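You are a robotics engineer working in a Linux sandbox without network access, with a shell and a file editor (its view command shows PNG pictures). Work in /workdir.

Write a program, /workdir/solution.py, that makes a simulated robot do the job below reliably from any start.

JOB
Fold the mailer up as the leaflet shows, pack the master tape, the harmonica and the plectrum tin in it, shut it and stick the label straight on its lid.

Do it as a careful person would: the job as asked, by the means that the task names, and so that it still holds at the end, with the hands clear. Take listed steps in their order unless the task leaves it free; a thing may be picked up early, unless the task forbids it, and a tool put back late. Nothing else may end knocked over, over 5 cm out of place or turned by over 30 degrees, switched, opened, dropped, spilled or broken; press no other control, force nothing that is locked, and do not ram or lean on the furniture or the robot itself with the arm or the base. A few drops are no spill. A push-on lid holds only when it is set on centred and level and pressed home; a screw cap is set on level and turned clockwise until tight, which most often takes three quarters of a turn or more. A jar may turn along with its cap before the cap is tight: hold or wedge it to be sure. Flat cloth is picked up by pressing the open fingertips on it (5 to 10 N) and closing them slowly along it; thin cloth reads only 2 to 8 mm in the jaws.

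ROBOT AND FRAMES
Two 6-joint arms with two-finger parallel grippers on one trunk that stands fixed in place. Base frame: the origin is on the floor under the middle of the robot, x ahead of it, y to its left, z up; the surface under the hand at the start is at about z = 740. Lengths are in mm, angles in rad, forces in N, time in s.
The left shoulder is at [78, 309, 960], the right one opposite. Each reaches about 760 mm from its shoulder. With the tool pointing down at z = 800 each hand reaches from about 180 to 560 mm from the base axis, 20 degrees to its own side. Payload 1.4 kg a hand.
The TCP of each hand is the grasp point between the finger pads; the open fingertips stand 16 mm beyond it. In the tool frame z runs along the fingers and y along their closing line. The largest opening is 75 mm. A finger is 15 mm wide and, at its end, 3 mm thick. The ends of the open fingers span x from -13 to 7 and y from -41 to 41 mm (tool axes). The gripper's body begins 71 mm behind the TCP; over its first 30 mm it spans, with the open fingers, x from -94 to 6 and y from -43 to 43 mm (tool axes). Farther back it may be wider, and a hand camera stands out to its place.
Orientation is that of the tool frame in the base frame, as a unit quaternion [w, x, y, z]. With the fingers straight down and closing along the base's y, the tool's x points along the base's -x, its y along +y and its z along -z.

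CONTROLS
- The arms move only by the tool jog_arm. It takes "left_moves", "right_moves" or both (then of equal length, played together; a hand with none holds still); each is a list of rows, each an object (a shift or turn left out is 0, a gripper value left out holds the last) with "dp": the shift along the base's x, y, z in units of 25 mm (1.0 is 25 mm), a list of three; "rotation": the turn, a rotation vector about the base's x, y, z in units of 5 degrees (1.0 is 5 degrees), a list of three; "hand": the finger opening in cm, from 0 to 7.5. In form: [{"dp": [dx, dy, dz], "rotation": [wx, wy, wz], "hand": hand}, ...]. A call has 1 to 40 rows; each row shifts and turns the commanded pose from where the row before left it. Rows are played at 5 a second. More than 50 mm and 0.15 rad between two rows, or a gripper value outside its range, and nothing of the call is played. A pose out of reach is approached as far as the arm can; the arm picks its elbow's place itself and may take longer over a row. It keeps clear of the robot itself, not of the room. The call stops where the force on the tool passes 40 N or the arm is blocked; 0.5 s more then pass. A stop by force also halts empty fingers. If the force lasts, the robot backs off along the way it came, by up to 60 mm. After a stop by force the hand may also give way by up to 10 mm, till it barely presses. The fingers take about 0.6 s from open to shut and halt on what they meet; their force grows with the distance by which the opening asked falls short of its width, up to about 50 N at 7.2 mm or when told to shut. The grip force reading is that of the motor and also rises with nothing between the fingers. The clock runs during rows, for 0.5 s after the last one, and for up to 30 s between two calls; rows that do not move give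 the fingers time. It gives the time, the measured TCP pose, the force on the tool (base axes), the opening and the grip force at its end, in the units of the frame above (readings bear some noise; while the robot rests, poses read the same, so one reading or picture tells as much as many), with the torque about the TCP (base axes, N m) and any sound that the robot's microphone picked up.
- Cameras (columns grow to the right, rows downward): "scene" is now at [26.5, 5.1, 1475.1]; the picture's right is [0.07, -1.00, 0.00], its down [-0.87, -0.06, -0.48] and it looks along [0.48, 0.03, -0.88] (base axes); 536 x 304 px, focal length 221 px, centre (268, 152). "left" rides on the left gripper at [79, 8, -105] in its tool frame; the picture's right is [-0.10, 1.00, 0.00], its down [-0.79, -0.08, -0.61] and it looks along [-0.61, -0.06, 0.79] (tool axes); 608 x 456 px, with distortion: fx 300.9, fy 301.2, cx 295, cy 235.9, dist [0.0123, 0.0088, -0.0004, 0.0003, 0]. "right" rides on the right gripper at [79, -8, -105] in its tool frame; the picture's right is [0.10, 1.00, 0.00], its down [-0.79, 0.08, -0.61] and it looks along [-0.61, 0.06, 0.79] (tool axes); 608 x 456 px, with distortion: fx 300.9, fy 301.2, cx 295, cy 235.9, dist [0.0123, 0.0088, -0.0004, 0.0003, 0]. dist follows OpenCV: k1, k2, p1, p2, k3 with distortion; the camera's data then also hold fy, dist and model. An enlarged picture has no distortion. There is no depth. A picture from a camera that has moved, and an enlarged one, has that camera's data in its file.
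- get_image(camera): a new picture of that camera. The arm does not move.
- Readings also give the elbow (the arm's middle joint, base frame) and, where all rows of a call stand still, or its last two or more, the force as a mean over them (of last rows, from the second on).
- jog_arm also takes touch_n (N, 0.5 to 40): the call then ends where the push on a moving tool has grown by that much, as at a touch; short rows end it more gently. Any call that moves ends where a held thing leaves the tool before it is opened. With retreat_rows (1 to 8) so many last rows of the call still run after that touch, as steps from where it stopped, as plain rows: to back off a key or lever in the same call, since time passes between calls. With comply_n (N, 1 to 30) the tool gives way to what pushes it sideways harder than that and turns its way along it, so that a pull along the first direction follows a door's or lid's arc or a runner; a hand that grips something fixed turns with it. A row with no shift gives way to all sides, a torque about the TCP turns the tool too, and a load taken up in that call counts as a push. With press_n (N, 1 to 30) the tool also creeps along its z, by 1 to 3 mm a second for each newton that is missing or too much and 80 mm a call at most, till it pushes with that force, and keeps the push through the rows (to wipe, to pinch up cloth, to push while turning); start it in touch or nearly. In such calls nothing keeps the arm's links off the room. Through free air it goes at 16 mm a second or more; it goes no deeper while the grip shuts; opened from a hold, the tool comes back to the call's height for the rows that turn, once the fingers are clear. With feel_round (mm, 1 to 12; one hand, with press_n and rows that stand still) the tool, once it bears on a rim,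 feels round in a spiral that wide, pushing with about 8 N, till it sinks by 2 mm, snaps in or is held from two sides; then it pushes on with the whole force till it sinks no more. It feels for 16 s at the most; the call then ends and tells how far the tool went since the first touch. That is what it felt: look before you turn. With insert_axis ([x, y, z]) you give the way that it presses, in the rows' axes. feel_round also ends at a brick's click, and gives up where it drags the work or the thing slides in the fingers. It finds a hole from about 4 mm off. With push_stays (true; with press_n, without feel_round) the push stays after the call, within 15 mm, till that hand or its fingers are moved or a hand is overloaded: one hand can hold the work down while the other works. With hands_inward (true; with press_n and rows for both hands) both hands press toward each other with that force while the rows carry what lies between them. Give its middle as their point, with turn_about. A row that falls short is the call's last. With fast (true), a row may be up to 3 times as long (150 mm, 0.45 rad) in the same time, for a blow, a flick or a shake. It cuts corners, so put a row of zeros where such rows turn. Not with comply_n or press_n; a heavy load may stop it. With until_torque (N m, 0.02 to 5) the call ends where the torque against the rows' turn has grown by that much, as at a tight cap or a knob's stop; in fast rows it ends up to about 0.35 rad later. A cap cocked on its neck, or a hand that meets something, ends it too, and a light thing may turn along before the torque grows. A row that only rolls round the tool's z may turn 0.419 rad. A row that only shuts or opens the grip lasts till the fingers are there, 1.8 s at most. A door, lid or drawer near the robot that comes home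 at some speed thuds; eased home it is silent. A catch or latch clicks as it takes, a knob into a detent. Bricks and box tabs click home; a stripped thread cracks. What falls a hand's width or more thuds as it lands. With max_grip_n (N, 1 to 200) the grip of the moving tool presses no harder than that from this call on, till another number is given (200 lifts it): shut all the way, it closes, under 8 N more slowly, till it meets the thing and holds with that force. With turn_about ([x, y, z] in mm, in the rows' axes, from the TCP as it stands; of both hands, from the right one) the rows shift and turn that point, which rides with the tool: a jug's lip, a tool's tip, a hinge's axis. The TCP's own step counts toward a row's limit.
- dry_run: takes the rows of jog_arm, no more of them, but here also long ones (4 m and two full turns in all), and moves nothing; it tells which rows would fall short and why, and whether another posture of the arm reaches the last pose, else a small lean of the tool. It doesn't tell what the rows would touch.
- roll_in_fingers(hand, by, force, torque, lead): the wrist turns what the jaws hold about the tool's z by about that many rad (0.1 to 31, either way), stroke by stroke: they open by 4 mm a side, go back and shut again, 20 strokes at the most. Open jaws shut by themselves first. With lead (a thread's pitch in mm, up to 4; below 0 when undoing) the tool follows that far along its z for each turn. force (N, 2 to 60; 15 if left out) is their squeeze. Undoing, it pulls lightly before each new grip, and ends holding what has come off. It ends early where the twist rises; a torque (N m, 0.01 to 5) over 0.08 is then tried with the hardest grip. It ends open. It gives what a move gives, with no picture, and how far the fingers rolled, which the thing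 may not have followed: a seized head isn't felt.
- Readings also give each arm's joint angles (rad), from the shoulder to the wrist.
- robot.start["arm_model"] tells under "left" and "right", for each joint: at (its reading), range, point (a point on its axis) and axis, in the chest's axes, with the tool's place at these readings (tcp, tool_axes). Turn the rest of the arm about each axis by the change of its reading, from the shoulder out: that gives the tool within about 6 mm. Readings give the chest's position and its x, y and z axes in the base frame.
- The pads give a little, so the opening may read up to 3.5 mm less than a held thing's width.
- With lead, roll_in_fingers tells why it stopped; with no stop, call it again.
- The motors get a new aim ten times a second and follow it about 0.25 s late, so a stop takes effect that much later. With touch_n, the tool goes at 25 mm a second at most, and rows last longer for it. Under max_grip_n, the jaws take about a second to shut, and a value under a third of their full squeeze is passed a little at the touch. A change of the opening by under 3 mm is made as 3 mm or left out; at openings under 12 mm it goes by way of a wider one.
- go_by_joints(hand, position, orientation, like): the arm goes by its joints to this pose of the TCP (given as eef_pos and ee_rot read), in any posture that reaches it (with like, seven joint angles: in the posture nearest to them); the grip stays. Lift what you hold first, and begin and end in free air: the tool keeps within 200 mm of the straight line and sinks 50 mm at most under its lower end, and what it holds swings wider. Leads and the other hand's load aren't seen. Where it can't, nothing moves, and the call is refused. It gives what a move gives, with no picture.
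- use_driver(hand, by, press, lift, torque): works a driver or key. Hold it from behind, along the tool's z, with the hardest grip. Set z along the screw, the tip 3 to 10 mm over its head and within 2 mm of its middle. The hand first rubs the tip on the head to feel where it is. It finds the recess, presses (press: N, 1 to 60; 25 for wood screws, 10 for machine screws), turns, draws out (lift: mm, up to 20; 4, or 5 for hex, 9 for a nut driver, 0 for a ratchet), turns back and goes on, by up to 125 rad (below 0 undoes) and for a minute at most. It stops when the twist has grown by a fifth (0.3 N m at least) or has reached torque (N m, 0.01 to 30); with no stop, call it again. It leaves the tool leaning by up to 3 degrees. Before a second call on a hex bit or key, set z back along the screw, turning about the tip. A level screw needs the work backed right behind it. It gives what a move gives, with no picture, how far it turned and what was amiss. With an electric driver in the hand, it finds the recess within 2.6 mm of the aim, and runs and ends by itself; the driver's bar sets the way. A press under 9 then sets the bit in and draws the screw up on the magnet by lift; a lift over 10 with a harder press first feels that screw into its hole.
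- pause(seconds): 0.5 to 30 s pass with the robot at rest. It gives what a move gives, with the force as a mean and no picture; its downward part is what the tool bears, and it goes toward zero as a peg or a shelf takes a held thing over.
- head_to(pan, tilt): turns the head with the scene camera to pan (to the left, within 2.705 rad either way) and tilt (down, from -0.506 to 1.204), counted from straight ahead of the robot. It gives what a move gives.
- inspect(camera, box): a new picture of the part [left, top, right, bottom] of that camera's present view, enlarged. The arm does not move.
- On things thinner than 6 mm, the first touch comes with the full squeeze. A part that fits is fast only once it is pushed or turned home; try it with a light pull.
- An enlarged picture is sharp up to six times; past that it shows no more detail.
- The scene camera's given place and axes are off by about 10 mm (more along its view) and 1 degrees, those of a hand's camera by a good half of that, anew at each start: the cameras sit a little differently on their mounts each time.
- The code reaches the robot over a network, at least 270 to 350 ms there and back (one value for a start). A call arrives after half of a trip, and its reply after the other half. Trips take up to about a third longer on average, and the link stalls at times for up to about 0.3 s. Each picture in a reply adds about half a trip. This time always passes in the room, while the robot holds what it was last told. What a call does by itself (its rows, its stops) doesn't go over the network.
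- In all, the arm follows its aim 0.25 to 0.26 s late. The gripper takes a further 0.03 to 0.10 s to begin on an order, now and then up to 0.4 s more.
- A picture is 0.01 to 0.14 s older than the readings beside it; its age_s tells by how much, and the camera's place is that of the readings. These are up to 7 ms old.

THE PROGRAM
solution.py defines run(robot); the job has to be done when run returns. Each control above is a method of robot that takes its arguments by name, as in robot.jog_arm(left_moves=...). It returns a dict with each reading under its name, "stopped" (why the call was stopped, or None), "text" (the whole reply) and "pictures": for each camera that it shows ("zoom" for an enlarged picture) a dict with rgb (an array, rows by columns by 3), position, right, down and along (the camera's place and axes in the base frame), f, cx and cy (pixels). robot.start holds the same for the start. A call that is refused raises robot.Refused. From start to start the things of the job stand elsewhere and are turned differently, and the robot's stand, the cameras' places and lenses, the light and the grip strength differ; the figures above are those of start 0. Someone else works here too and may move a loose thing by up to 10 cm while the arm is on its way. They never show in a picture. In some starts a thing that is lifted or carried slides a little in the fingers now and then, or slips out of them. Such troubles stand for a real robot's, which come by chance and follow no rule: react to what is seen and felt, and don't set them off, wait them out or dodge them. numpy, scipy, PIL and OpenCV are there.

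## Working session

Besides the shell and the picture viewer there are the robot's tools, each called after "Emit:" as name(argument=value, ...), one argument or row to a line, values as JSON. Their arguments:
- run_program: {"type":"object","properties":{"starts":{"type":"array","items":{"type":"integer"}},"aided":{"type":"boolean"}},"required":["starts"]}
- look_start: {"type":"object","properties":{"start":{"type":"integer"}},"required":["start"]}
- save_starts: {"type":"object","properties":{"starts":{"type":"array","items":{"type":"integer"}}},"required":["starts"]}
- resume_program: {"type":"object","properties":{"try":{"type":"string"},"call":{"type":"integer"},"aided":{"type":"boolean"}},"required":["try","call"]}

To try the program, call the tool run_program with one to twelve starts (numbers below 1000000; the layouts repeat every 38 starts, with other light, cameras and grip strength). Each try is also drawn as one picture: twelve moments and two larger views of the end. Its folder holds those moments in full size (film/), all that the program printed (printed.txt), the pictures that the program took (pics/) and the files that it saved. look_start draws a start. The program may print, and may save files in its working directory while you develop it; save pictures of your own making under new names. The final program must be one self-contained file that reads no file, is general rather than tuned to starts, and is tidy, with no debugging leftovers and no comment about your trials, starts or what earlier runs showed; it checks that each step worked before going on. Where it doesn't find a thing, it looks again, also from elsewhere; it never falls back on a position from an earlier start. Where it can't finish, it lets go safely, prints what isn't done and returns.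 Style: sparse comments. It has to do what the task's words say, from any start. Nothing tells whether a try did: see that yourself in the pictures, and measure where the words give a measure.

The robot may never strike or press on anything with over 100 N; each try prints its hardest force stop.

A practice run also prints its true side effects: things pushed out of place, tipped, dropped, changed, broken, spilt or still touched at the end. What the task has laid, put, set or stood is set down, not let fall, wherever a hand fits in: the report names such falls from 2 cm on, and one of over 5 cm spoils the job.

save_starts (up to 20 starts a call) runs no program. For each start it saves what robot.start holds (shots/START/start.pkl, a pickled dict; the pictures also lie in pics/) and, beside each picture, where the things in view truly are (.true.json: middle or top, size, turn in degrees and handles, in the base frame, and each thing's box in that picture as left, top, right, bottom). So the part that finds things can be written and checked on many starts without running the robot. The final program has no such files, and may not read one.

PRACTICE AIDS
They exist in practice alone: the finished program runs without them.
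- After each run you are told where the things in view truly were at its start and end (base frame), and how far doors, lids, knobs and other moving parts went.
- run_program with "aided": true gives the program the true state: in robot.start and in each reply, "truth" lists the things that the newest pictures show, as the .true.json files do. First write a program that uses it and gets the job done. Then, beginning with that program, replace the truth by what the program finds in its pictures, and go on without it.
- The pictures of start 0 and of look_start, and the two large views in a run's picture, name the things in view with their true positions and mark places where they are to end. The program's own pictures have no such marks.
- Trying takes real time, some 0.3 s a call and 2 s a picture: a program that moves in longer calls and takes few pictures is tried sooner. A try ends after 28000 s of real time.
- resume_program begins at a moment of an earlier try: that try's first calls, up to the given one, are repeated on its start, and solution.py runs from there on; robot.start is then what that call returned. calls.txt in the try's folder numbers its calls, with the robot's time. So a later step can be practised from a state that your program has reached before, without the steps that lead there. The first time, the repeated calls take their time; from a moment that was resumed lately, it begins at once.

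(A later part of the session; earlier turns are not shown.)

```bash
cd /workdir && cat arm.py rig.py
```

```text
from model import *
from functools import lru_cache

TABLE = 740.
HANDS = ('left', 'right')
FRICTION = np.radians([.35, .37, .34, .59, .65, .61])
LOAD_FRICTION = np.radians([.094, .094, .1, .33, .6, .5])
SAG = np.radians([0, .023, .033, 0, 0, 0])
STIFFNESS = np.array([80., 80., 80., 10., 10., 10.])
DELAY = np.array([.3, .3, .3, .75, .75, .75])
FINGER = [(16, -4, 2.5), (-8, -28, 6), (-35, -54, 19), (-49, -78, 27), (-51, -93, 28), (-66, -93, 28)]
TIP = np.array([1., 0, 16])
MODEL_MEAN = np.r_[np.zeros(18), 0, 0, .08, .3, .3, .1, -.15, -.08, -.03, 0, -.05, -.07]
MODEL_SIGMA = np.r_[[10] * 3, 1, 1, 1.5, 1.5, 1, 1, 3, 2, 2, [4] * 3, [.5] * 3, .02, .05, .08, .15, .15, .1, [.1] * 6]


def block(x, y, z):
    return np.array([(a, b, c) for a in x for b in y for c in z], float)


BALL = np.vstack([np.eye(3), -np.eye(3), block(*[(-.58, .58)] * 3)])


def hand_parts(opening):
    """Convex pieces of the gripper and its camera, in the tool frame."""
    parts = []
    for s in (-1, 1):
        cuts = [block((x, 6), (s * opening / 2, s * (opening / 2 + t)), (z,)) for z, x, t in FINGER]
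        parts += [np.vstack(pair) for pair in zip(cuts, cuts[1:])]
    return parts + [block((-94, 6), (-44, 44), (-66, -86)), block((-73, -15), (-29, 29), (-86, -140)),
                    block((-94, -70), (-16, 16), (-86, -104)), block((-20, 70), (-12, 12), (-113, -123)),
                    block((66, 98), (-22, 22), (-102, -134))]


def filled(part, step=20):
    """Points throughout a piece that is given by its eight corners."""
    p = part.reshape(2, 2, 2, 3)
    for axis in range(3):
        a, b = np.moveaxis(p, axis, 0)
        p = np.moveaxis(np.linspace(a, b, int(np.abs(b - a).max() / step) + 2), 0, axis)
    return p.reshape(-1, 3)


@lru_cache(None)
def hand_points(opening):
    return np.vstack([filled(p) for p in hand_parts(opening)])


def arm_points(hand, q, opening):
    points, _, T = chain(hand, q)
    spine = [*points[1:5], apply(T, (-44, 0, -140))]
    links = [np.linspace(a, b, n)[:, None] + r * BALL for a, b, n, r in zip(spine, spine[1:], (8, 9, 3, 3), (45, 42, 38, 33))]
    return np.vstack([apply(T, hand_points(round(opening)))] + [p.reshape(-1, 3) for p in links])


def gravity_torque(points, axes, T):
    masses = ((1, (points[1] + points[2]) / 2, 1.4), (2, (points[2] + points[3]) / 2, 1.), (3, points[4], .45),
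              (4, points[5], .4), (5, apply(T, (-30, 0, -100)), .8))
    out = np.zeros(6)
    for last, c, m in masses:
        d = c - points[:last + 1]
        out[:last + 1] += .00981 * m * (d[:, 0] * axes[:last + 1, 1] - d[:, 1] * axes[:last + 1, 0])
    return out


def between(A, B, t):
    return pose(A[:3, 3] + t * (B[:3, 3] - A[:3, 3]), turn(t * rotvec(B[:3, :3] @ A[:3, :3].T)) @ A[:3, :3])


def gap(A, B):
    return np.linalg.norm(A[:3, 3] - B[:3, 3]), np.degrees(np.linalg.norm(rotvec(A[:3, :3] @ B[:3, :3].T)))


def read_pose(reply, hand):
    w = reply[hand + '_ee_rot']
    return pose(reply[hand + '_eef_pos'], Rot.from_quat([*w[1:], w[0]]).as_matrix())


class Arm:
    """One arm: what its motors read, where that truly puts the hand, and what to command."""
    load = np.zeros((0, 3))

    def __init__(self, hand, reply):
        self.hand, self.side = hand, SIDE[hand]
        self.model = MODEL_MEAN.copy()
        self.command = read_pose(reply, hand)
        self.read(reply)
        self.grip = self.opening
        self.way = np.zeros(6)
        self.aim = self.at
        self.push = np.zeros(3)
        self.sightings, self.fingers, self.lost = [], None, False

    def read(self, reply):
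        self.q = ik(self.hand, read_pose(reply, self.hand))[0]
        self.lag = ik(self.hand, self.command)[0] - self.q
        self.opening = reply[self.hand + '_opening']
        self.felt = np.array(reply.get(self.hand + '_mean force', reply[self.hand + '_wrist_force']))

    def true_pose(self, q, way, model=None):
        m = self.model if model is None else model
        off = m[6:12] + m[18:24] * gravity_torque(*chain(self.hand, q)) + m[24:] * way
        centre = pose((380, 0, 800))
        return centre @ nudge(m[:6]) @ inv(centre) @ chain(self.hand, q + np.radians(off))[2]

    @property
    def slack(self):
        return np.clip(np.degrees(self.lag) / .4, -1, 1)

    @property
    def at(self):
        return self.true_pose(self.q, self.slack)

    def joints_for(self, T, way=0):
        N = T
        for _ in range(3):
            q, margin = ik(self.hand, N)
            N = N @ inv(self.true_pose(q, way)) @ T if margin > -.3 and np.allclose(chain(self.hand, q)[2], N, atol=1) else N
        return ik(self.hand, N)

    def margin(self, T):
        return self.joints_for(T)[1]

    def yielding(self, q, force, way=0):
        """How far each motor has to be driven past q for the joints to move this way and the fingertips to push with this force."""
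        points, axes, T = chain(self.hand, q)
        torque, weight = np.cross(axes, apply(T, TIP) - points) @ force / 1000, gravity_torque(points, axes, T)
        return torque / STIFFNESS + way * (FRICTION + LOAD_FRICTION * np.abs(torque - weight)) - SAG * weight

    def compliance(self):
        """How far the fingertips give to a force, in mm/N."""
        points, axes, T = chain(self.hand, self.q)
        J = np.cross(axes, apply(T, TIP) - points)
        return J.T @ (J / STIFFNESS[:, None]) / 1000

    def rows(self, poses, pushes):
        """Commanded poses that lead the joints' friction and delay, so that the hand itself follows the given ones."""
        path, drive = [self.q], []
        for T, push in zip(poses, pushes):
            q = self.joints_for(T, self.way)[0]
            self.way = np.clip(self.way + (q - path[-1]) / np.radians(.12), -1, 1)
            path.append(q)
            drive.append(q + self.yielding(q, push, self.way))
        for i in range(len(drive) - 1):
            drive[i] += DELAY * (path[i + 2] - path[i]) / 2
        return [chain(self.hand, np.clip(u, Q_LOW + .004, Q_HIGH - .004))[2] for u in drive]

    def links(self):
        points, _, _ = chain(self.hand, self.q)
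        shift = self.at[:3, 3] - chain(self.hand, self.q)[2][:3, 3]
        return [np.vstack([points[i] + shift + r * BALL, points[i + 1] + shift + r * BALL])
                for i, r in ((1, 50), (2, 62), (3, 62), (4, 50))]
import re
from arm import *
from scipy.optimize import least_squares
from scipy.spatial import cKDTree

DOWN = np.array([0, 0, -1.])
UP = -DOWN
BODY = np.array([155, 865.])
LEVER = np.array([450, 450, 380, 250, 200, 100.])


class Failed(Exception):
    pass


def log(*a):
    pass


class Rig:
    """Motion and pictures, in a frame in which the table top is level at z = TABLE."""
    clicks = 0

    def __init__(self, robot):
        self.robot, self.reply = robot, robot.start
        self.left, self.right = self.arms = [Arm(h, robot.start) for h in HANDS]
        self.head = View(robot.start['pictures']['scene'])
        self.head_fix, self.woods = np.eye(4), {}
        self.mounts = {a.hand: inv(read_pose(robot.start, a.hand)) @ View(robot.start['pictures'][a.hand]).T for a in self.arms}

    def call(self, name, **arguments):
        reply = getattr(self.robot, name)(**arguments)
        self.clicks += str(reply.get('heard')).count('click')
        return reply

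    def move(self, goals, speed=30, spin=7, grip=None, push=None, rest=0, **options):
        """Lead the arms through lists of true poses, openings and fingertip forces; speed and spin are mm and degrees a row."""
        grip, push = grip or {}, push or {}
        goals = {a: [g] if isinstance(g, np.ndarray) else list(g) for a, g in goals.items()}
        for a in (*grip, *push):
            goals.setdefault(a, [a.aim])
        forces = {a: np.reshape(push.get(a, a.push), (-1, 3)).astype(float) for a in goals}
        paths, pushes, marks = {a: [] for a in goals}, {a: [] for a in goals}, [0]
        for i in range(max(map(len, goals.values()))):
            legs = {a: (g[min(i, len(g) - 1)], forces[a][min(i, len(forces[a]) - 1)]) for a, g in goals.items()}
            n = int(np.ceil(max(max(*np.array(gap(a.aim, T)) / (speed, spin), np.linalg.norm(F - a.push) / 4, .5)
                                for a, (T, F) in legs.items()) - 1e-6))
            for a, (T, F) in legs.items():
                paths[a] += [between(a.aim, T, (k + 1) / n) for k in range(n)]
                pushes[a] += [a.push + (F - a.push) * (k + 1) / n for k in range(n)]
                a.aim, a.push = T, F
            marks.append(marks[-1] + n)
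        openings = {a: np.interp(range(marks[-1] + 1), marks, [a.grip, *g]) if np.ndim(g) else [g] for a, g in grip.items()}
        for a in grip:
            a.grip = openings[a][-1]
        return self.play({a: a.rows(paths[a], pushes[a]) for a in goals}, openings, max(rest, any(map(np.ndim, grip.values()))), **options)

    def play(self, plans, openings, rest=0, **options):
        """Send commanded poses and openings to the robot. A flap that slips out of the jaws ends a call; the rest is then sent anew."""
        count = max(map(len, plans.values()))
        steps = [{a: (p[min(i, count - 1)], openings[a][i] if i < len(openings.get(a, ())) else None) for a, p in plans.items()}
                 for i in range(count + rest)]
        while steps:
            rows, owners = {a: [] for a in steps[0]}, []
            for i, step in enumerate(steps):
                n = int(max(max(np.array(gap(a.command, T)) / (49, 8.5)) for a, (T, _) in step.items())) + 1
                if len(owners) + n > 40:
                    break
                owners += [i] * n
                for a in rows:
                    T, width = step.get(a, (a.command, None))
                    row = {'dp': ((T[:3, 3] - a.command[:3, 3]) / 25 / n).round(5).tolist(),
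                           'rotation': (np.degrees(rotvec(T[:3, :3] @ a.command[:3, :3].T)) / 5 / n).round(5).tolist()}
                    rows[a] += [row if width is None else dict(row, hand=float(np.clip(width, 0, 75)) / 10)] * n
                    a.command = T
            self.reply = self.call('jog_arm', **{a.hand + '_moves': r for a, r in rows.items()}, **options)
            stopped = self.reply['stopped']
            short = [a for a in rows if a.hand + ' hand out of reach' in self.reply['text']]
            slipped = stopped and 'held thing left' in stopped and not short and not any(len(a.load) for a in self.arms)
            if slipped:
                row = re.search(r'row (\d+)', stopped)
                steps = steps[owners[min(int(row[1]) if row else 40, len(owners)) - 1]:]
                steps[0] = {**{a: (a.command, None) for a in self.arms}, **steps[0]}
            else:
                steps = steps[owners[-1] + 1:]
            for a in self.arms:
                if stopped or a in short:
                    a.command, a.lost = read_pose(self.reply, a.hand), True
                a.read(self.reply)
                if (stopped or a in short) and not slipped:
                    a.aim, a.way, a.push = a.at, np.zeros(6), np.zeros(3)
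            if (stopped or short) and not slipped:
                raise Failed(stopped or 'a hand could not get to its aim')

    def resync(self, a):
        """In free air: give the arm an absolute aim, so that its commanded pose is known again."""
        T = read_pose(self.reply, a.hand)
        x, y, z, w = Rot.from_matrix(T[:3, :3]).as_quat()
        self.reply = self.call('go_by_joints', hand=a.hand, position=T[:3, 3].tolist(), orientation=[w, x, y, z],
                               like=list(self.reply[a.hand + '_joint angles']))
        a.command, a.lost = T, False
        a.read(self.reply)

    def swing(self, goals, **options):
        """Go straight in joint space."""
        paths = {}
        for a, T in goals.items():
            q0, q1 = ik(a.hand, a.aim)[0], ik(a.hand, T)[0]
            paths[a] = [chain(a.hand, q0 + (q1 - q0) * t)[2] for t in np.linspace(0, 1, 5)[1:]]
        return self.move(paths, **{'speed': 45, 'spin': 8, **options})

    def travel(self, a, goal, obstacles, opening=None, **options):
        """Go through free air, round the obstacles and the other arm."""
        if a.lost:
            self.resync(a)
        other = self.arms[a is self.left]
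        tree = cKDTree(np.vstack([obstacles, arm_points(other.hand, ik(other.hand, other.aim)[0], other.opening)]))
        width = max(a.opening, opening or 0)
        stops = [ik(a.hand, T)[0] for T in (a.aim, goal)]

        def room(q):
            p = np.vstack([arm_points(a.hand, q, width), apply(chain(a.hand, q)[2], a.load)])
            return min(tree.query(p, distance_upper_bound=40)[0].min(), p[:, 2].min() - TABLE, (p[:, ::2] - BODY).max(1).min())

        def span(p, q):
            return np.linalg.norm((p - q) * LEVER)
        ends = [(q, room(q)) for q in stops]

        @lru_cache(None)
        def clear(i, j):
            way = np.linspace(stops[i], stops[j], int(span(stops[i], stops[j]) / 20) + 2)[1:-1]
            return all(room(q) > min(35, *(r - 4 + span(q, end) / 8 for end, r in ends)) for q in way)
        route, dice = (0, 1), np.random.default_rng(0)
        while not all(clear(*sorted(leg)) for leg in zip(route, route[1:])):
            if len(stops) > 150:
                raise Failed('the %s arm found no free way' % a.hand)
            for _ in range(60):
                q = stops[0] + (stops[1] - stops[0]) * dice.random() + dice.normal(size=6) * dice.uniform(20, 130) / LEVER.clip(250)
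                if min((q - Q_LOW).min(), (Q_HIGH - q).min(), q[2] - .4) > .12 and room(q) > 38:
                    stops.append(q)
            routes = sorted(((0, i, j, 1) for i in range(len(stops)) for j in range(len(stops))),
                            key=lambda r: sum(span(stops[i], stops[j]) for i, j in zip(r, r[1:])))
            route = next((r for r in routes if all(clear(*sorted(leg)) for leg in zip(r, r[1:]))), route)
        way = [q for i, j in zip(route, route[1:]) if i != j for q in np.linspace(stops[i], stops[j], int(span(stops[i], stops[j]) / 80) + 2)[1:]]
        log('travel', a.hand, route, len(stops), round(sum(span(stops[i], stops[j]) for i, j in zip(route, route[1:]))), [round(min(r, 99)) for _, r in ends])
        return self.move({a: [chain(a.hand, q)[2] for q in way]}, grip=None if opening is None else {a: opening}, **{'speed': 42, 'spin': 8, **options})

    def grip(self, a, opening, rest=3, **options):
        self.play({a: [a.command]}, {a: [opening]}, rest, **options)
        a.grip = opening

    def lead(self, a, steps, most=4., stray=22, **options):
        """Go through (pose, expected force) steps, and learn from each miss what force the work really takes."""
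        extra = np.zeros(3)
        for T, push in steps:
            for _ in range(3):
                self.move({a: T}, push={a: push + extra}, rest=1, **options)
                miss = apply(T, TIP) - apply(a.at, TIP)
                log('lead', miss, extra, self.angles())
                if np.linalg.norm(miss) > stray:
                    raise Failed('the %s hand was held off its way' % a.hand)
                extra = extra + .6 * np.linalg.solve(a.compliance() + np.eye(3), miss)
                extra *= most / max(np.linalg.norm(extra), most)
                if np.linalg.norm(miss) < 6:
                    break

    def look(self, camera, box=None):
        if box is None:
            reply = self.call('get_image', camera=camera)
        else:
            reply = self.call('inspect', camera=camera, box=[float(b) for b in box])
        view = View(next(iter(reply['pictures'].values())))
        if camera == 'scene':
            view.T = view.T @ self.head_fix
        else:
            a = self.arms[HANDS.index(camera)]
            view.T = self.camera(a)
        hidden = np.zeros(view.size[::-1], np.uint8)
        for a in self.arms:
            parts = [apply(a.at, p) for p in hand_parts(a.opening)]
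            for p in parts[:-3] if a.hand == camera else parts + a.links():
                if apply(inv(view.T), p)[:, 2].min() > 5:
                    cv2.fillConvexPoly(hidden, cv2.convexHull(view.project(p).clip(-5e3, 5e3).astype(np.int32)), 1)
        view.hidden = cv2.dilate(hidden, np.ones((9, 9), np.uint8))
        if camera not in self.woods:
            self.woods[camera] = view.wood_tint()
        view.wood = self.woods[camera]
        return view

    def camera(self, a, model=None):
        m = a.model if model is None else model
        return a.true_pose(a.q, a.slack, m) @ nudge(m[12:18]) @ self.mounts[a.hand]

    def zoom(self, points, margin=10):
        """An enlarged picture from the head that holds these points."""
        uv = self.head.project(np.array(points), self.head.T @ self.head_fix)
        lo, hi = uv.min(0) - margin, uv.max(0) + margin
        return self.look('scene', [*np.maximum(lo, 0), *np.minimum(hi, self.head.size)])


def level(x, y, yaw, z=TABLE):
    return pose((x, y, z), rz(np.radians(yaw)))


def yaw_of(T):
    return np.degrees(np.arctan2(T[1, 0], T[0, 0]))


def wrap(angle, period=360):
    return (angle + period / 2) % period - period / 2


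def park_pose(a):
    return pose((250, 440 * a.side, 1000), tool_axes(DOWN, (-1, 0, 0)))


def find_blank(view):
    """Coarse pose of the flat blank, and the share of it that shows teal."""
    step = 5
    X, Y = np.meshgrid(np.arange(-100, 1100, step), np.arange(-750, 750, step))
    uv = view.project(np.stack([X, Y, 0 * X + TABLE], -1))
    teal = view.sample(view.teal.astype('f4'), uv) * view.inside(uv)
    known = view.inside(uv) & (view.sample(view.hidden, uv, 0) == 0)
    score = np.where(known, 2 * teal - 1, 0).astype('f4')
    best = (-1e9,)
    for yaw in range(0, 360, 4):
        shape = np.zeros((131, 131), np.uint8)
        for _, _, _, outline in PANELS.values():
            p = np.array(outline) @ rz(np.radians(yaw))[:2, :2].T / step + 65
            cv2.fillPoly(shape, [np.round(p * 8).astype(np.int32)], 1, shift=3)
        _, value, _, (i, j) = cv2.minMaxLoc(cv2.matchTemplate(score, shape.astype('f4'), cv2.TM_CCORR))
        best = max(best, (value / shape.sum(), X[0, i + 65], Y[j + 65, 0], yaw))
    return level(*best[1:]), best[0]


def outline_points(box, angles, names=None):
    return np.vstack([apply(box @ P, [(x, y, 0) for x, y in PANELS[n][3]])
                      for n, P in panel_poses(angles).items() if not names or n in names])


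def calibrate_head(rig, box):
    """Fit the head camera and the flat blank to each other."""
    points = outline_points(box, {})
    uv = rig.head.project(points)
    lo, hi = np.maximum(uv.min(0) - 8, 0), np.minimum(uv.max(0) + 8, rig.head.size)
    mid = (lo[1] + hi[1]) / 2
    views = [rig.look('scene', (lo[0], top, hi[0], bottom)) for top, bottom in ((lo[1], mid), (mid, hi[1]))]
    x, _, good, total = fit(views, lambda x: (box @ level(*x[:3], 0), {}, [v.T @ nudge(x[3:]) for v in views]),
                            [30, 30, 10, 6, 6, 10, .7, .7, .7], (30, 20, 12, 8, 5, 3, 3))
    log('head', x, good, total)
    if good < .6 * total or good < 150:
        return None
    rig.head_fix = rig.head_fix @ nudge(x[3:])
    return box @ level(*x[:3], 0)


def viewing_pose(target, distance, R):
    return pose(np.array(target) - R @ (np.array([79, 0, -105]) + distance * np.array([-.61, 0, .79])), R)


def sight_blank(rig, a, box):
    view = rig.look(a.hand)
    A = view.T @ inv(rig.mounts[a.hand])
    wide = len(a.sightings) < 2
    x, C, good, total = fit([view], lambda x: (box, {}, [A @ nudge(x) @ rig.mounts[a.hand]]), [12] * 3 + [4] * 3,
                            (40, 30, 20, 10, 6, 4, 3, 3) if wide else (24, 14, 8, 4, 3, 3))
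    log('sight', a.hand, x, good, total)
    if good > .6 * total and good > 90:
        a.sightings.append((a.q, a.slack, A @ nudge(x), np.linalg.cholesky(C + np.diag([.3] * 3 + [.07] * 3) ** 2)))
        refit_arm(rig, a)


def sight_fingers(rig, a):
    """Find the open fingertips in the hand's own picture: that ties the camera to them."""
    view = rig.look(a.hand, (165, 160, 425, 290))
    points, ways = [], []
    for s in (-1, 1):
        edge = np.array([(6, 5.7, -6), (6, 2.5, 14.5), (6, 1.8, 16), (6, 0, 16), (-4, 0, 16), (-24, 0, -4)])
        edge = (edge + (0, a.opening / 2, 0)) * (1, s, 1)
        for i, n in ((0, 8), (2, 3), (3, 4), (4, 8)):
            points += [edge[i] + (edge[i + 1] - edge[i]) * t for t in np.linspace(.2, .8, n)]
            ways += [unit(edge[i + 1] - edge[i]) * s] * n
    points, ways = np.array(points), np.array(ways)
    light = np.log(view.smooth.sum(-1) + 20)
    x = a.model[12:18].copy()

    def pixels(x, p=points):
        return view.project(p, nudge(x) @ rig.mounts[a.hand])
    for reach in (30, 16, 8, 4):
        uv = pixels(x)
        d = pixels(x, points + ways) - uv
        n = d[:, ::-1] * (-1, 1) / np.linalg.norm(d, axis=1, keepdims=True)
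        steps = np.arange(-reach - 2, reach + 2.1, .5)
        profile = view.sample(light, uv[:, None] + steps[:, None] * n[:, None])
        rise = np.minimum(profile[:, 6:-2] - profile[:, 2:-6], 1) * (profile[:, :-8] < np.median(profile[:, 0]) + .3)
        seen, keep = uv + steps[4:-4][rise.argmax(1), None] * n, rise.max(1) > .12
        x = least_squares(lambda x: np.r_[np.sum((pixels(x) - seen) * n, 1)[keep] / 2, (x - a.model[12:18]) / ([4] * 3 + [.3] * 3)],
                          x, loss='cauchy', f_scale=reach / 6).x
    keep &= np.abs(np.sum((pixels(x) - seen) * n, 1)) < 2.5
    log('fingers', a.hand, x - a.model[12:18], keep.sum(), len(keep))
    if keep.mean() > .7:
        a.fingers = (view.f, view.c, points[keep], seen[keep], n[keep])
        refit_arm(rig, a)


def refit_arm(rig, a):
    def errors(y):
        m = MODEL_MEAN + y * MODEL_SIGMA
        out = [y]
        if a.fingers:
            f, c, points, seen, n = a.fingers
            p = apply(inv(nudge(m[12:18]) @ rig.mounts[a.hand]), points)
            out.append(np.sum((p[:, :2] / p[:, 2:] * f + c - seen) * n, 1) / 4)
        for q, way, seen, L in a.sightings:
            E = inv(seen) @ a.true_pose(q, way, m) @ nudge(m[12:18])
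            out.append(np.linalg.solve(L, np.r_[E[:3, 3], np.degrees(rotvec(E[:3, :3]))]))
        return np.concatenate(out)
    before = a.at
    result = least_squares(errors, (a.model - MODEL_MEAN) / MODEL_SIGMA, loss='soft_l1', f_scale=2.5, max_nfev=6)
    a.model = MODEL_MEAN + result.x * MODEL_SIGMA
    a.aim = a.at @ inv(before) @ a.aim
    return result.cost


def calibrate_arm(rig, a, box):
    """Look at the flat blank from many postures and fit the arm's errors."""
    centre = apply(box, (0, 30, 0))
    heading = np.degrees(np.arctan2(centre[1] - 300 * a.side, centre[0] - 60))
    for lean, tilt, roll, distance in ((0, 0, 0, 300), (10, 30, -50, 240), (-35, 20, -80, 230), (-40, -30, 10, 200),
                                       (0, -35, 70, 230), (-25, 10, 95, 220), (5, 40, 30, 230), (-5, -10, -30, 190),
                                       (-45, 35, 40, 210), (-20, -35, -70, 230)):
        for shrink in (1, .8, .6, .4):
            R = rot(UP, heading) @ rot((0, 1, 0), lean * shrink) @ rot((1, 0, 0), tilt * shrink) @ rot(UP, roll * shrink)
            T = viewing_pose(centre, distance, R @ tool_axes(DOWN, (-1, 0, 0)))
            T[2, 3] += max(0, TABLE + 110 - min(apply(T, p)[:, 2].min() for p in hand_parts(0)))
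            if ik(a.hand, T)[1] > .1 and (T[:3, :3] @ (-.61, 0, .79))[2] < -.55:
                rig.swing({a: T}, grip={a: 0}, rest=1)
                sight_blank(rig, a, box)
                break
    if len(a.sightings) < 5:
        raise Failed('the %s hand could not see the blank well enough' % a.hand)
```

```bash
cd /workdir && cat geo.py see.py task.py
```

```text
from rig import *

EDGE = np.array([-7, 2.8, 13.])


def axes(out, near, spin, side=1):
    """Fingers down, camera toward -y; then spun, leaned toward -y and leaned outward (degrees)."""
    out, near, spin = np.radians([out * side, near * side ** 0, spin * side])
    return ry(out) @ rx(near) @ rz(spin) @ tool_axes(DOWN, (0, -1, 0))


def flap_axes(lean, twist, spin, way):
    lean, twist, spin = np.radians([lean, twist * way, spin * way])
    return ry(lean) @ rx(twist) @ rz(spin) @ tool_axes(DOWN, (0, -way, 0))


def placed(frame, point, R, tip=TIP):
    R = frame[:3, :3] @ R
    return pose(apply(frame, point) - R @ tip, R)


def crease(box, x, y, outward):
    return box @ level(x, y, outward, 1.5)


def polar(angle, r, y=0., behind=0.):
    return ry(-np.radians(angle)) @ (r, y, -behind)
from geo import *
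from collections import namedtuple

Thing = namedtuple('Thing', 'name size inside ring')
TAPE = Thing('master tape', (80, 58, 16), dict(red=1, white=.3, grey=.3, brown=.3, maroon=.2), dict(red=1))
TIN = Thing('plectrum tin', (60, 46, 16), dict(green=1, yellow=1, teal=.2, white=.1, grey=.1), dict(green=1, teal=.3))
HARMONICA = Thing('harmonica', (100, 27, 18), dict(white=1, grey=1, yellow=.8, brown=.8, dark=.3), dict(white=1, grey=1, red=1, green=1, dark=.7))
LABEL = Thing('label', (64, 90, 0), dict(white=1, grey=-.2), dict(white=1, teal=.3))
TRAY = Thing('tray', (138, 298, 8), dict(purple=1, red=.5, green=.5, white=.2, grey=.2, yellow=.3, brown=.2), dict(purple=1, maroon=1))


def corners(thing):
    x, y, z = np.array(thing.size) / 2
    return block((-x, x), (-y, y), (-z, z))


def grid(lo, hi, step, z):
    X, Y = np.meshgrid(np.arange(lo[0], hi[0], step), np.arange(lo[1], hi[1], step))
    return np.stack([X, Y, np.full(X.shape, z)], -1)


def search(view, thing, z, near, reach):
    """The best place for a level thing whose middle is at height z, and how well it matches there."""
    step, half = min(thing.size[:2]) / 16, np.array(thing.size[:2]) / 2
    n = int(np.linalg.norm(half) / step) + 8
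    points = grid(np.subtract(near[:2], reach + n * step), np.add(near[:2], reach + n * step), step, z + thing.size[2] / 2)
    uv = view.project(points)
    inside, ring = ((view.sample(view.weighed(**w), uv) * view.inside(uv)).astype('f4') for w in (dict(thing.inside, other=-.5), thing.ring))
    cells = grid((-n, -n), (n + 1, n + 1), 1, 0) * step
    best = (-9,)
    for yaw in range(0, 180, 6):
        out = (np.abs(cells @ rz(np.radians(yaw)))[..., :2] - half).max(-1) / step
        a, b = ((mask / mask.sum()).astype('f4') for mask in (out < 0, (out > 3) & (out < 6)))
        _, value, _, (i, j) = cv2.minMaxLoc(cv2.matchTemplate(inside, a, cv2.TM_CCORR) - cv2.matchTemplate(ring, b, cv2.TM_CCORR))
        best = max(best, (value, *points[j + n, i + n, :2], yaw))
    return level(*best[1:], z), best[0]


def fit_block(view, thing, state, sigma, reaches=(12, 8, 5, 3, 3)):
    """Fit the outline of a block to its colours; returns its pose and the share of the outline that agrees."""
    image = np.sign(view.weighed(**dict(thing.inside, other=-1)))
    sigma, box = np.array(sigma, float), corners(thing)
    x = np.zeros(len(sigma))
    for reach in reaches:
        T = state(x * sigma)
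        scale = view.f[0] / apply(inv(view.T), T[:3, 3])[2]
        hull = box[cv2.convexHull(view.project(apply(T, box)).astype('f4'), returnPoints=False)[:, 0]]
        pairs = [(p + (q - p) * t, unit(q - p)) for p, q in zip(hull, np.roll(hull, -1, 0)) if np.any(p != q)
                 for t in np.linspace(.12, .88, int(np.linalg.norm(q - p) / 4))]
        points, ways = np.array(pairs).transpose(1, 0, 2)
        uv = view.project(apply(T, points))
        d = view.project(apply(T, points + ways)) - uv
        n = d[:, ::-1] * (1, -1) / np.linalg.norm(d, axis=1, keepdims=True)
        line = uv[:, None] + np.linspace(-reach, reach, 21)[:, None] * scale * n[:, None]
        profile = view.sample(image, line) * view.inside(line)
        ok = (profile != 0).mean(1) > .9
        if ok.sum() < 8:
            return T, 0
        seen = uv + profile.mean(1, keepdims=True) * reach * scale * n

        def errors(y):
            return np.sum((view.project(apply(state(y * sigma), points)) - seen) * n, 1)[ok] / scale
        x = least_squares(lambda y: np.r_[errors(y), y], x, loss='soft_l1', f_scale=reach / 4).x
    return state(x * sigma), np.sum(np.abs(errors(x)) < 2) / max(ok.sum(), .6 * len(ok))


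def spot(view, thing, z, near, reach):
    T, match = search(view, thing, z, near, reach)
    T, share = fit_block(view, thing, lambda x: T @ level(*x, 0), (15, 15, 15))
    return T, match, share
from see import *


class Mailer:
    def __init__(self, T):
        self.T, self.angles = T, {}

    def points(self, names=None):
        return outline_points(self.T, self.angles, names)

    def cloud(self):
        return np.vstack([apply(self.T @ P, CLOUDS[n]) for n, P in panel_poses(self.angles).items()])


def hand_axes(a, out=0, near=0, spin=0):
    """Fingers down, camera toward the robot; then spun, leaned toward the robot and leaned to the arm's own side."""
    out, near, spin = np.radians([out * a.side, near, spin * a.side])
    return rx(-out) @ ry(-near) @ rz(-spin) @ tool_axes(DOWN, (-1, 0, 0))


def tip_pose(point, R, tip=TIP):
    return pose(np.array(point, float) - R @ tip, R)


def raised(T, by):
    return pose(UP * by) @ T


def go(rig, m, a, T, opening=None, **options):
    rig.travel(a, T, np.vstack([m.cloud(), rig.things]), opening, **options)


def stand_by(rig, m, *arms):
    for a in arms or rig.arms:
        go(rig, m, a, tip_pose((270, 270 * a.side, TABLE + 190), hand_axes(a, 10, 0, 50)), rest=1)


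def locate(rig, m, free=None, slop=(8, 8, 3), cameras=('scene', *HANDS)):
    """Fit the mailer's place, and the angles of the free panels, to new pictures."""
    free = free or {}
    views = [rig.zoom(m.points()) if c == 'scene' else rig.look(c) for c in cameras]
    k = 3 + len(free)

    def state(x):
        angles = {**m.angles, **{n: m.angles.get(n, 0) + d for n, d in zip(free, x[3:])}}
        return m.T @ level(*x[:3], 0), angles, [v.T @ nudge(x[k + 6 * i:]) for i, v in enumerate(views)]
    sigma = [*slop, *free.values()] + [s for c in cameras for s in ([1] * 3 + [.1] * 3 if c == 'scene' else [1.5] * 3 + [.4] * 3)]
    x, C, good, total = fit(views, state, sigma, (30, 20, 12, 7, 4, 3))
    m.T, m.angles, _ = state(x)
    log('locate', m.T[:2, 3], yaw_of(m.T), {n: round(m.angles[n]) for n in free}, 'moved', x[:3], 'sd', np.sqrt(np.diag(C))[:k], good, total)
    return good / max(total, 1)


def pressing_axes(a, p):
    return hand_axes(a, 20, np.clip((np.hypot(p[0] - 60, p[1] - 300 * a.side) - 400) / 4, 0, 33))


def drag(rig, m, path, points, force=7, mu=.5, speed=9):
    """Slide the flat parts over the table under two fingertips."""
    tips = {a: np.array([apply(B, (*points[a], 2)) for B in (m.T, *path)]) for a in rig.arms}
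    poses = {a: [tip_pose(p, pressing_axes(a, p)) for p in tips[a]] for a in rig.arms}
    ways = {a: [unit(d + 1e-6) for d in np.gradient(tips[a], axis=0)] for a in rig.arms}
    rig.swing({a: raised(p[0], 70) for a, p in poses.items()}, grip={a: 0 for a in rig.arms})
    rig.move({a: raised(p[0], 14) for a, p in poses.items()}, speed=20)
    rig.move({a: [p[0]] * 2 for a, p in poses.items()}, push={a: [DOWN * 0, DOWN * force] for a in rig.arms}, speed=6, rest=1)
    rig.move(poses, push={a: force * (DOWN + mu * np.array(ways[a])) for a in rig.arms}, speed=speed, rest=2)
    m.T = path[-1]
    rig.move({a: [raised(p[-1], z) for z in (0, 6, 70)] for a, p in poses.items()}, push={a: [DOWN * 2, DOWN * 0] for a in rig.arms}, speed=20)


def hold(rig, a, T, force=16):
    rig.move({a: raised(T, 14)}, speed=20)
    rig.move({a: [T, T]}, push={a: [DOWN * 0, DOWN * force]}, speed=6, rest=1)


def let_go(rig, a, *then):
    rig.move({a: [a.aim, raised(a.aim, 8), *then]}, push={a: [DOWN * 2, DOWN * 0]}, speed=20)


def flap_normal(F, angle):
    return F[:3, :3] @ polar(angle + 90, 1)


def over_edge(F, way, reach, y):
    return placed(F, (reach + 10, y, 70), flap_axes(9, -10, 7, way), EDGE * (1, way, 1))


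def get_under(rig, a, F, way, reach, y, squeeze):
    """Press a fingertip against the edge of a flat flap, lift the flap by friction and twist the tip under it."""
    tip, push = EDGE * (1, way, 1), -squeeze * F[:3, 0]

    def at(x, z, lean=9, twist=-10, spin=7):
        return placed(F, (x, y, z), flap_axes(lean, twist, spin, way), tip)

    def radius():
        return np.hypot(*apply(inv(F) @ a.at, tip)[::2])
    for lean in (9, 12, 6, 9, 14):
        rig.move({a: at(reach + 10, 16, lean)}, speed=20)
        rig.move({a: [at(reach + 8, z, lean) for z in (8, -.5)]}, speed=5)
        rig.move({a: at(reach, -.5, lean)}, push={a: push + DOWN}, rest=1)
        r = radius()
        steps = [(7, lean, -10, 7), (11, lean, 8, 7), (15, lean, 25, 2), (18, 19, 25, 2), (20, 28, 25, 2)]
        if abs(r - reach) < 10:
            rig.move({a: [at(np.sqrt(r * r - z * z), z, *turns) for z, *turns in steps]}, push={a: push}, speed=6, spin=6)
            log('under', r - reach, radius() - r, rig.angles())
            if radius() > r - 9:
                return rig.move({a: at(np.sqrt(r * r - 32 * 32), 32, 42, 25, 2)}, push={a: push * .7}, speed=6, spin=6)
        rig.move({a: [raised(a.aim, 6), at(reach + 15, 35)]}, push={a: 0 * UP}, speed=15)
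    raise Failed('a flap could not be lifted')


def sweep(rig, a, F, way, steps, **options):
    """Push a flap round its crease; a step is (angle, radius, place along the crease, lean, twist, force)."""
    poses = [placed(F, polar(angle, r, y, 2), flap_axes(lean, twist, 0, way)) for angle, r, y, lean, twist, _ in steps]
    rig.move({a: poses}, push={a: [flap_normal(F, s[0]) * s[5] for s in steps]}, **options)
    log('sweep', steps[-1], rig.angles())


def fold_back_wall(rig, m):
    L, R = rig.arms
    F = crease(m.T, 0, 56.5, 90)
    rest = tip_pose(apply(m.T, (0, -12, 2)), hand_axes(L, 55))
    go(rig, m, L, raised(rest, 70), 0)
    go(rig, m, R, over_edge(F, 1, 245, 5), 0)
    hold(rig, L, rest, 18)
    get_under(rig, R, F, 1, 245, 5, 6.5)
    sweep(rig, R, F, 1, [(14, 234, 5, 58, 22, 0), (24, 228, 5, 68, 20, 0), (36, 220, 5, 70, 15, 1), (50, 212, 5, 72, 15, 1), (63, 200, 5, 72, 15, 1)], speed=16)
    sweep(rig, R, F, 1, [(63, 130, 5, 72, 15, 1), (66, 62, 5, 68, 15, 3), (90, 60, 5, 56, 15, 5), (115, 60, 5, 48, 15, 7), (141, 60, 5, 42, 15, 10)], speed=12, rest=85)
    sweep(rig, R, F, 1, [(115, 60, 5, 48, 15, 3), (90, 60, 5, 56, 15, 0), (60, 70, 5, 62, 15, 0), (40, 140, 5, 55, 15, 0)], speed=15)
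    let_go(rig, L, raised(rest, 70))
    m.angles['back'] = 84


def fold_front_wall(rig, m):
    """Rock the blank back by its standing lid to get a finger under the front wall, then fold that."""
    L, R = rig.arms
    F, B = crease(m.T, 0, -56.5, -90), crease(m.T, 0, 56.5, 90)
    rest = tip_pose(apply(m.T, (35, 13, 2)), hand_axes(R, 3, 24))

    def lid(turned, r=220):
        return placed(B, polar(m.angles['back'] + turned, r, -25, -3), flap_axes(4, 22, 0, 1))

    def edge(r, z, lean=18):
        return placed(F, (r, -28, z), flap_axes(lean, 20, 0, -1))
    go(rig, m, L, edge(84, 50), 0)
    go(rig, m, R, lid(9, 270), 0)
    rig.move({R: lid(9), L: edge(84, 9)}, speed=20)
    rig.move({R: lid(-33)}, speed=10, rest=2)
    log('rocked', rig.angles()); rig.zoom(m.points())
    rig.move({L: edge(55, 9, 36)}, speed=10, spin=5)
    rig.move({R: [lid(0), lid(9, 270)]}, speed=12)
    go(rig, m, R, pose(m.T[:3, :3] @ (10, -22, 60)) @ rest)
    hold(rig, R, rest, 14)
    log('held', rig.angles())
    sweep(rig, L, F, -1, [(22, 57, -28, 46, 20, 2), (45, 57, -25, 52, 20, 3), (65, 56, -22, 52, 10, 3.5), (90, 56, -22, 53, 0, 4), (115, 56, -22, 54, 0, 6), (141, 56, -22, 55, 0, 10)], speed=10, rest=85)
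    sweep(rig, L, F, -1, [(115, 56, -22, 54, 0, 3), (90, 56, -22, 50, 0, 0), (60, 70, -22, 40, 0, 0), (60, 130, -22, 25, 0, 0)], speed=15)
    m.angles['front'] = 82
    stand_by(rig, m, L)
    let_go(rig, R, pose(m.T[:3, :3] @ (20, -5, 95)) @ rest)


def carry(rig, m, path):
    """Slide the mailer along by its front wall."""
    R = rig.right
    F = crease(m.T, 0, -56.5, -90)
    grasp = inv(m.T) @ placed(F, polar(m.angles['front'], 44, 40), flap_axes(3, 26, 0, -1))
    above = pose(-45 * grasp[:3, 2]) @ grasp
    go(rig, m, R, m.T @ above, 40)
    rig.move({R: m.T @ grasp}, speed=12, rest=1)
    rig.grip(R, 0, 3)
    log('pinch', R.opening, rig.angles())
    rig.move({R: [B @ grasp for B in path]}, speed=15, spin=5, rest=1)
    m.T = path[-1]
    rig.grip(R, 36, 2)
    rig.move({R: m.T @ above})


def side_frame(m, a):
    """The crease of the side wall on this arm's side; y runs toward the lid on the right, toward the front on the left."""
    return crease(m.T, -83.3 * a.side, 0, 90 + 90 * a.side)


def fold_ear(rig, m, a, end):
    F, way = side_frame(m, a), -a.side
    wall = m.angles['back' if end > 0 else 'front']
    root = 56.5 + 18 / np.tan(np.radians(wall))

    def at(angle, r=37, behind=3):
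        x, _, y = polar(angle, r, 0, behind)
        turns = ((53, 53, 50, 48), (15, 17, 27, 34), (0, -3, -17, -26)) if end > 0 else ((55,) * 4, (11, 18, 18, 5), (0,) * 4)
        lean, twist, spin = (np.interp(angle, (0, 60, 115, 154), v) for v in turns)
        return placed(F, (x - 3.3, (root - y) * end * way, 17), flap_axes(lean, twist, spin, way), (6 if end > 0 else np.interp(angle, (60, 120), (-4, 6)), 0, 16))

    def push(angle, force):
        x, _, y = polar(angle + 90, force)
        return F[:3, :3] @ (x, -y * end * way, 0)
    clear = 16 if end > 0 else 24
    go(rig, m, a, raised(at(0, 85, clear), 25), 0)
    rig.move({a: [at(0, 70, clear), at(0, 39, clear - 6)]}, speed=15)
    steps = [(0, 0), (20, 1), (45, 1.6), (70, 1.8), (95, 2), (120, 2.2), (154, 2.3)]
    rig.move({a: [at(angle) for angle, _ in steps]}, push={a: [push(*s) for s in steps]}, speed=9, rest=20)
    log('ear', rig.angles())
    rig.move({a: [at(120), at(95), at(70), raised(at(30, 80, 0), 15)]}, push={a: [push(120, 1), push(95, 0)]}, speed=15)
    m.angles[('bear' if end > 0 else 'fear') + a.hand[0].upper()] = 82
    log('ear', rig.angles())


def hold_floor(rig, m, a, x=-50, force=20):
    rest = tip_pose(apply(m.T, (x * a.side, -7, 2)), hand_axes(a, 36, 0, 90))
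    go(rig, m, a, pose(m.T[:3, :3] @ (-20 * a.side, -5, 60)) @ rest, 0)
    hold(rig, a, rest, force)


def roll_side_wall(rig, m, a):
    F, way = side_frame(m, a), -a.side
    y = -14 * way
    go(rig, m, a, over_edge(F, way, 145.4, 0), 0)
    get_under(rig, a, F, way, 145.4, 0, 6.5)
    sweep(rig, a, F, way, [(28, 134, 0, 58, 24, .5), (48, 128, y, 62, 22, .8), (70, 124, y, 60, 22, 1), (90, 121, y, 54, 25, 1)], speed=14)

    def jaws(angle, lean, opening, r=50):
        """The inner fingertip on the inner wall, which has turned by this angle from the upright."""
        top = polar(90, 71) + polar(90 + angle / 2, 6.8)
        return placed(F, top + polar(90 + angle, r, y, 1.5), flap_axes(lean, 25, 0, way), (1, way * opening / 2, 16))
    steps = [(22, 52, 40), (45, 48, 74), (70, 37, 74), (90, 28, 68), (112, 17, 58), (135, 10, 46), (158, 4, 29), (178, 0, 11)]
    rig.move({a: [jaws(*s) for s in steps]}, grip={a: [s[2] for s in steps]},
             push={a: [DOWN * np.interp(s[0], (45, 90, 135, 178), (1, 2, 2, 0)) for s in steps]}, speed=7, spin=4)
    rig.grip(a, 0, 4)
    log('squeezed', a.opening, rig.angles())
    m.angles.update({k + a.hand[0].upper(): 90 for k in ('outer', 'top', 'inner', 'fear', 'bear')})


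def astride(m, a, z):
    """The jaws over this arm's side wall, leaning so that the gripper's rail lies along its top."""
    return placed(side_frame(m, a), (-3.4, -16 * a.side, z), flap_axes(0, 41, 0, -a.side), (6, 0, 16))


def latch_side_wall(rig, m, a):
    before = rig.clicks
    rig.grip(a, 25, 2)
    rig.move({a: astride(m, a, 22)}, speed=8, rest=1)
    rig.grip(a, 0, 4)
    rig.grip(a, 0, 2, max_grip_n=6)
    rig.move({a: [astride(m, a, z) for z in (14, 8, 5)]}, push={a: [DOWN * f for f in (6, 10, 15)]}, speed=5, rest=2)
    log('latch', a.opening, rig.clicks - before, rig.angles())
    rig.move({a: astride(m, a, 8)}, push={a: DOWN * 10}, grip={a: 0}, rest=3, max_grip_n=200)
    m.angles.update(front=87, back=87)


def shift_by_wall(rig, m, a, goal):
    rig.move({a: astride(m, a, 10)}, push={a: 0 * UP})
    m.T = goal
    rig.move({a: astride(m, a, 10)}, speed=12, spin=4)
    rig.move({a: astride(m, a, 8)}, push={a: DOWN * 12}, rest=1)


def straighten_back(rig, m, a, x=-10):
    """Push the back wall upright from behind."""
    F, way = side_frame(m, a), -a.side

    def at(angle, x=x, lean=76, twist=7):
        y, _, z = polar(angle, 48, 0, 1.5)
        return placed(F, (x, (56.5 + y) * way, z), flap_axes(lean, twist, 4, way), (6, 0, 16))
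    start = m.angles['back'] - 13
    go(rig, m, a, at(start, 45, 62, 16), 0)
    rig.move({a: [at(start, 15), at(start), at(80), at(95)]}, push={a: [0 * UP, 0 * UP, -m.T[:3, 1], -3 * m.T[:3, 1]]}, speed=8, rest=8)
    log('straight', rig.angles())
    rig.move({a: [at(85), at(76), at(68)]}, push={a: [-m.T[:3, 1], 0 * UP]}, speed=4)
    rig.move({a: [at(68, 15), at(68, 45, 62, 16)]}, speed=15)
    m.angles['back'] = 83
    log('straight', rig.angles())


def straighten_front(rig, m, a):
    F, y = crease(m.T, 0, -56.5, -90), -58 * a.side
    start = m.angles['front'] - 14
    go(rig, m, a, placed(F, polar(start, 90, y), flap_axes(30, 15, 0, a.side)), 0)
    sweep(rig, a, F, a.side, [(start, 55, y, 30, 15, 0), (94, 55, y, 26, 15, 2.5)], speed=8, rest=12)
    sweep(rig, a, F, a.side, [(65, 55, y, 30, 15, 0), (65, 90, y, 30, 15, 0)], speed=10)
    m.angles['front'] = 83
```

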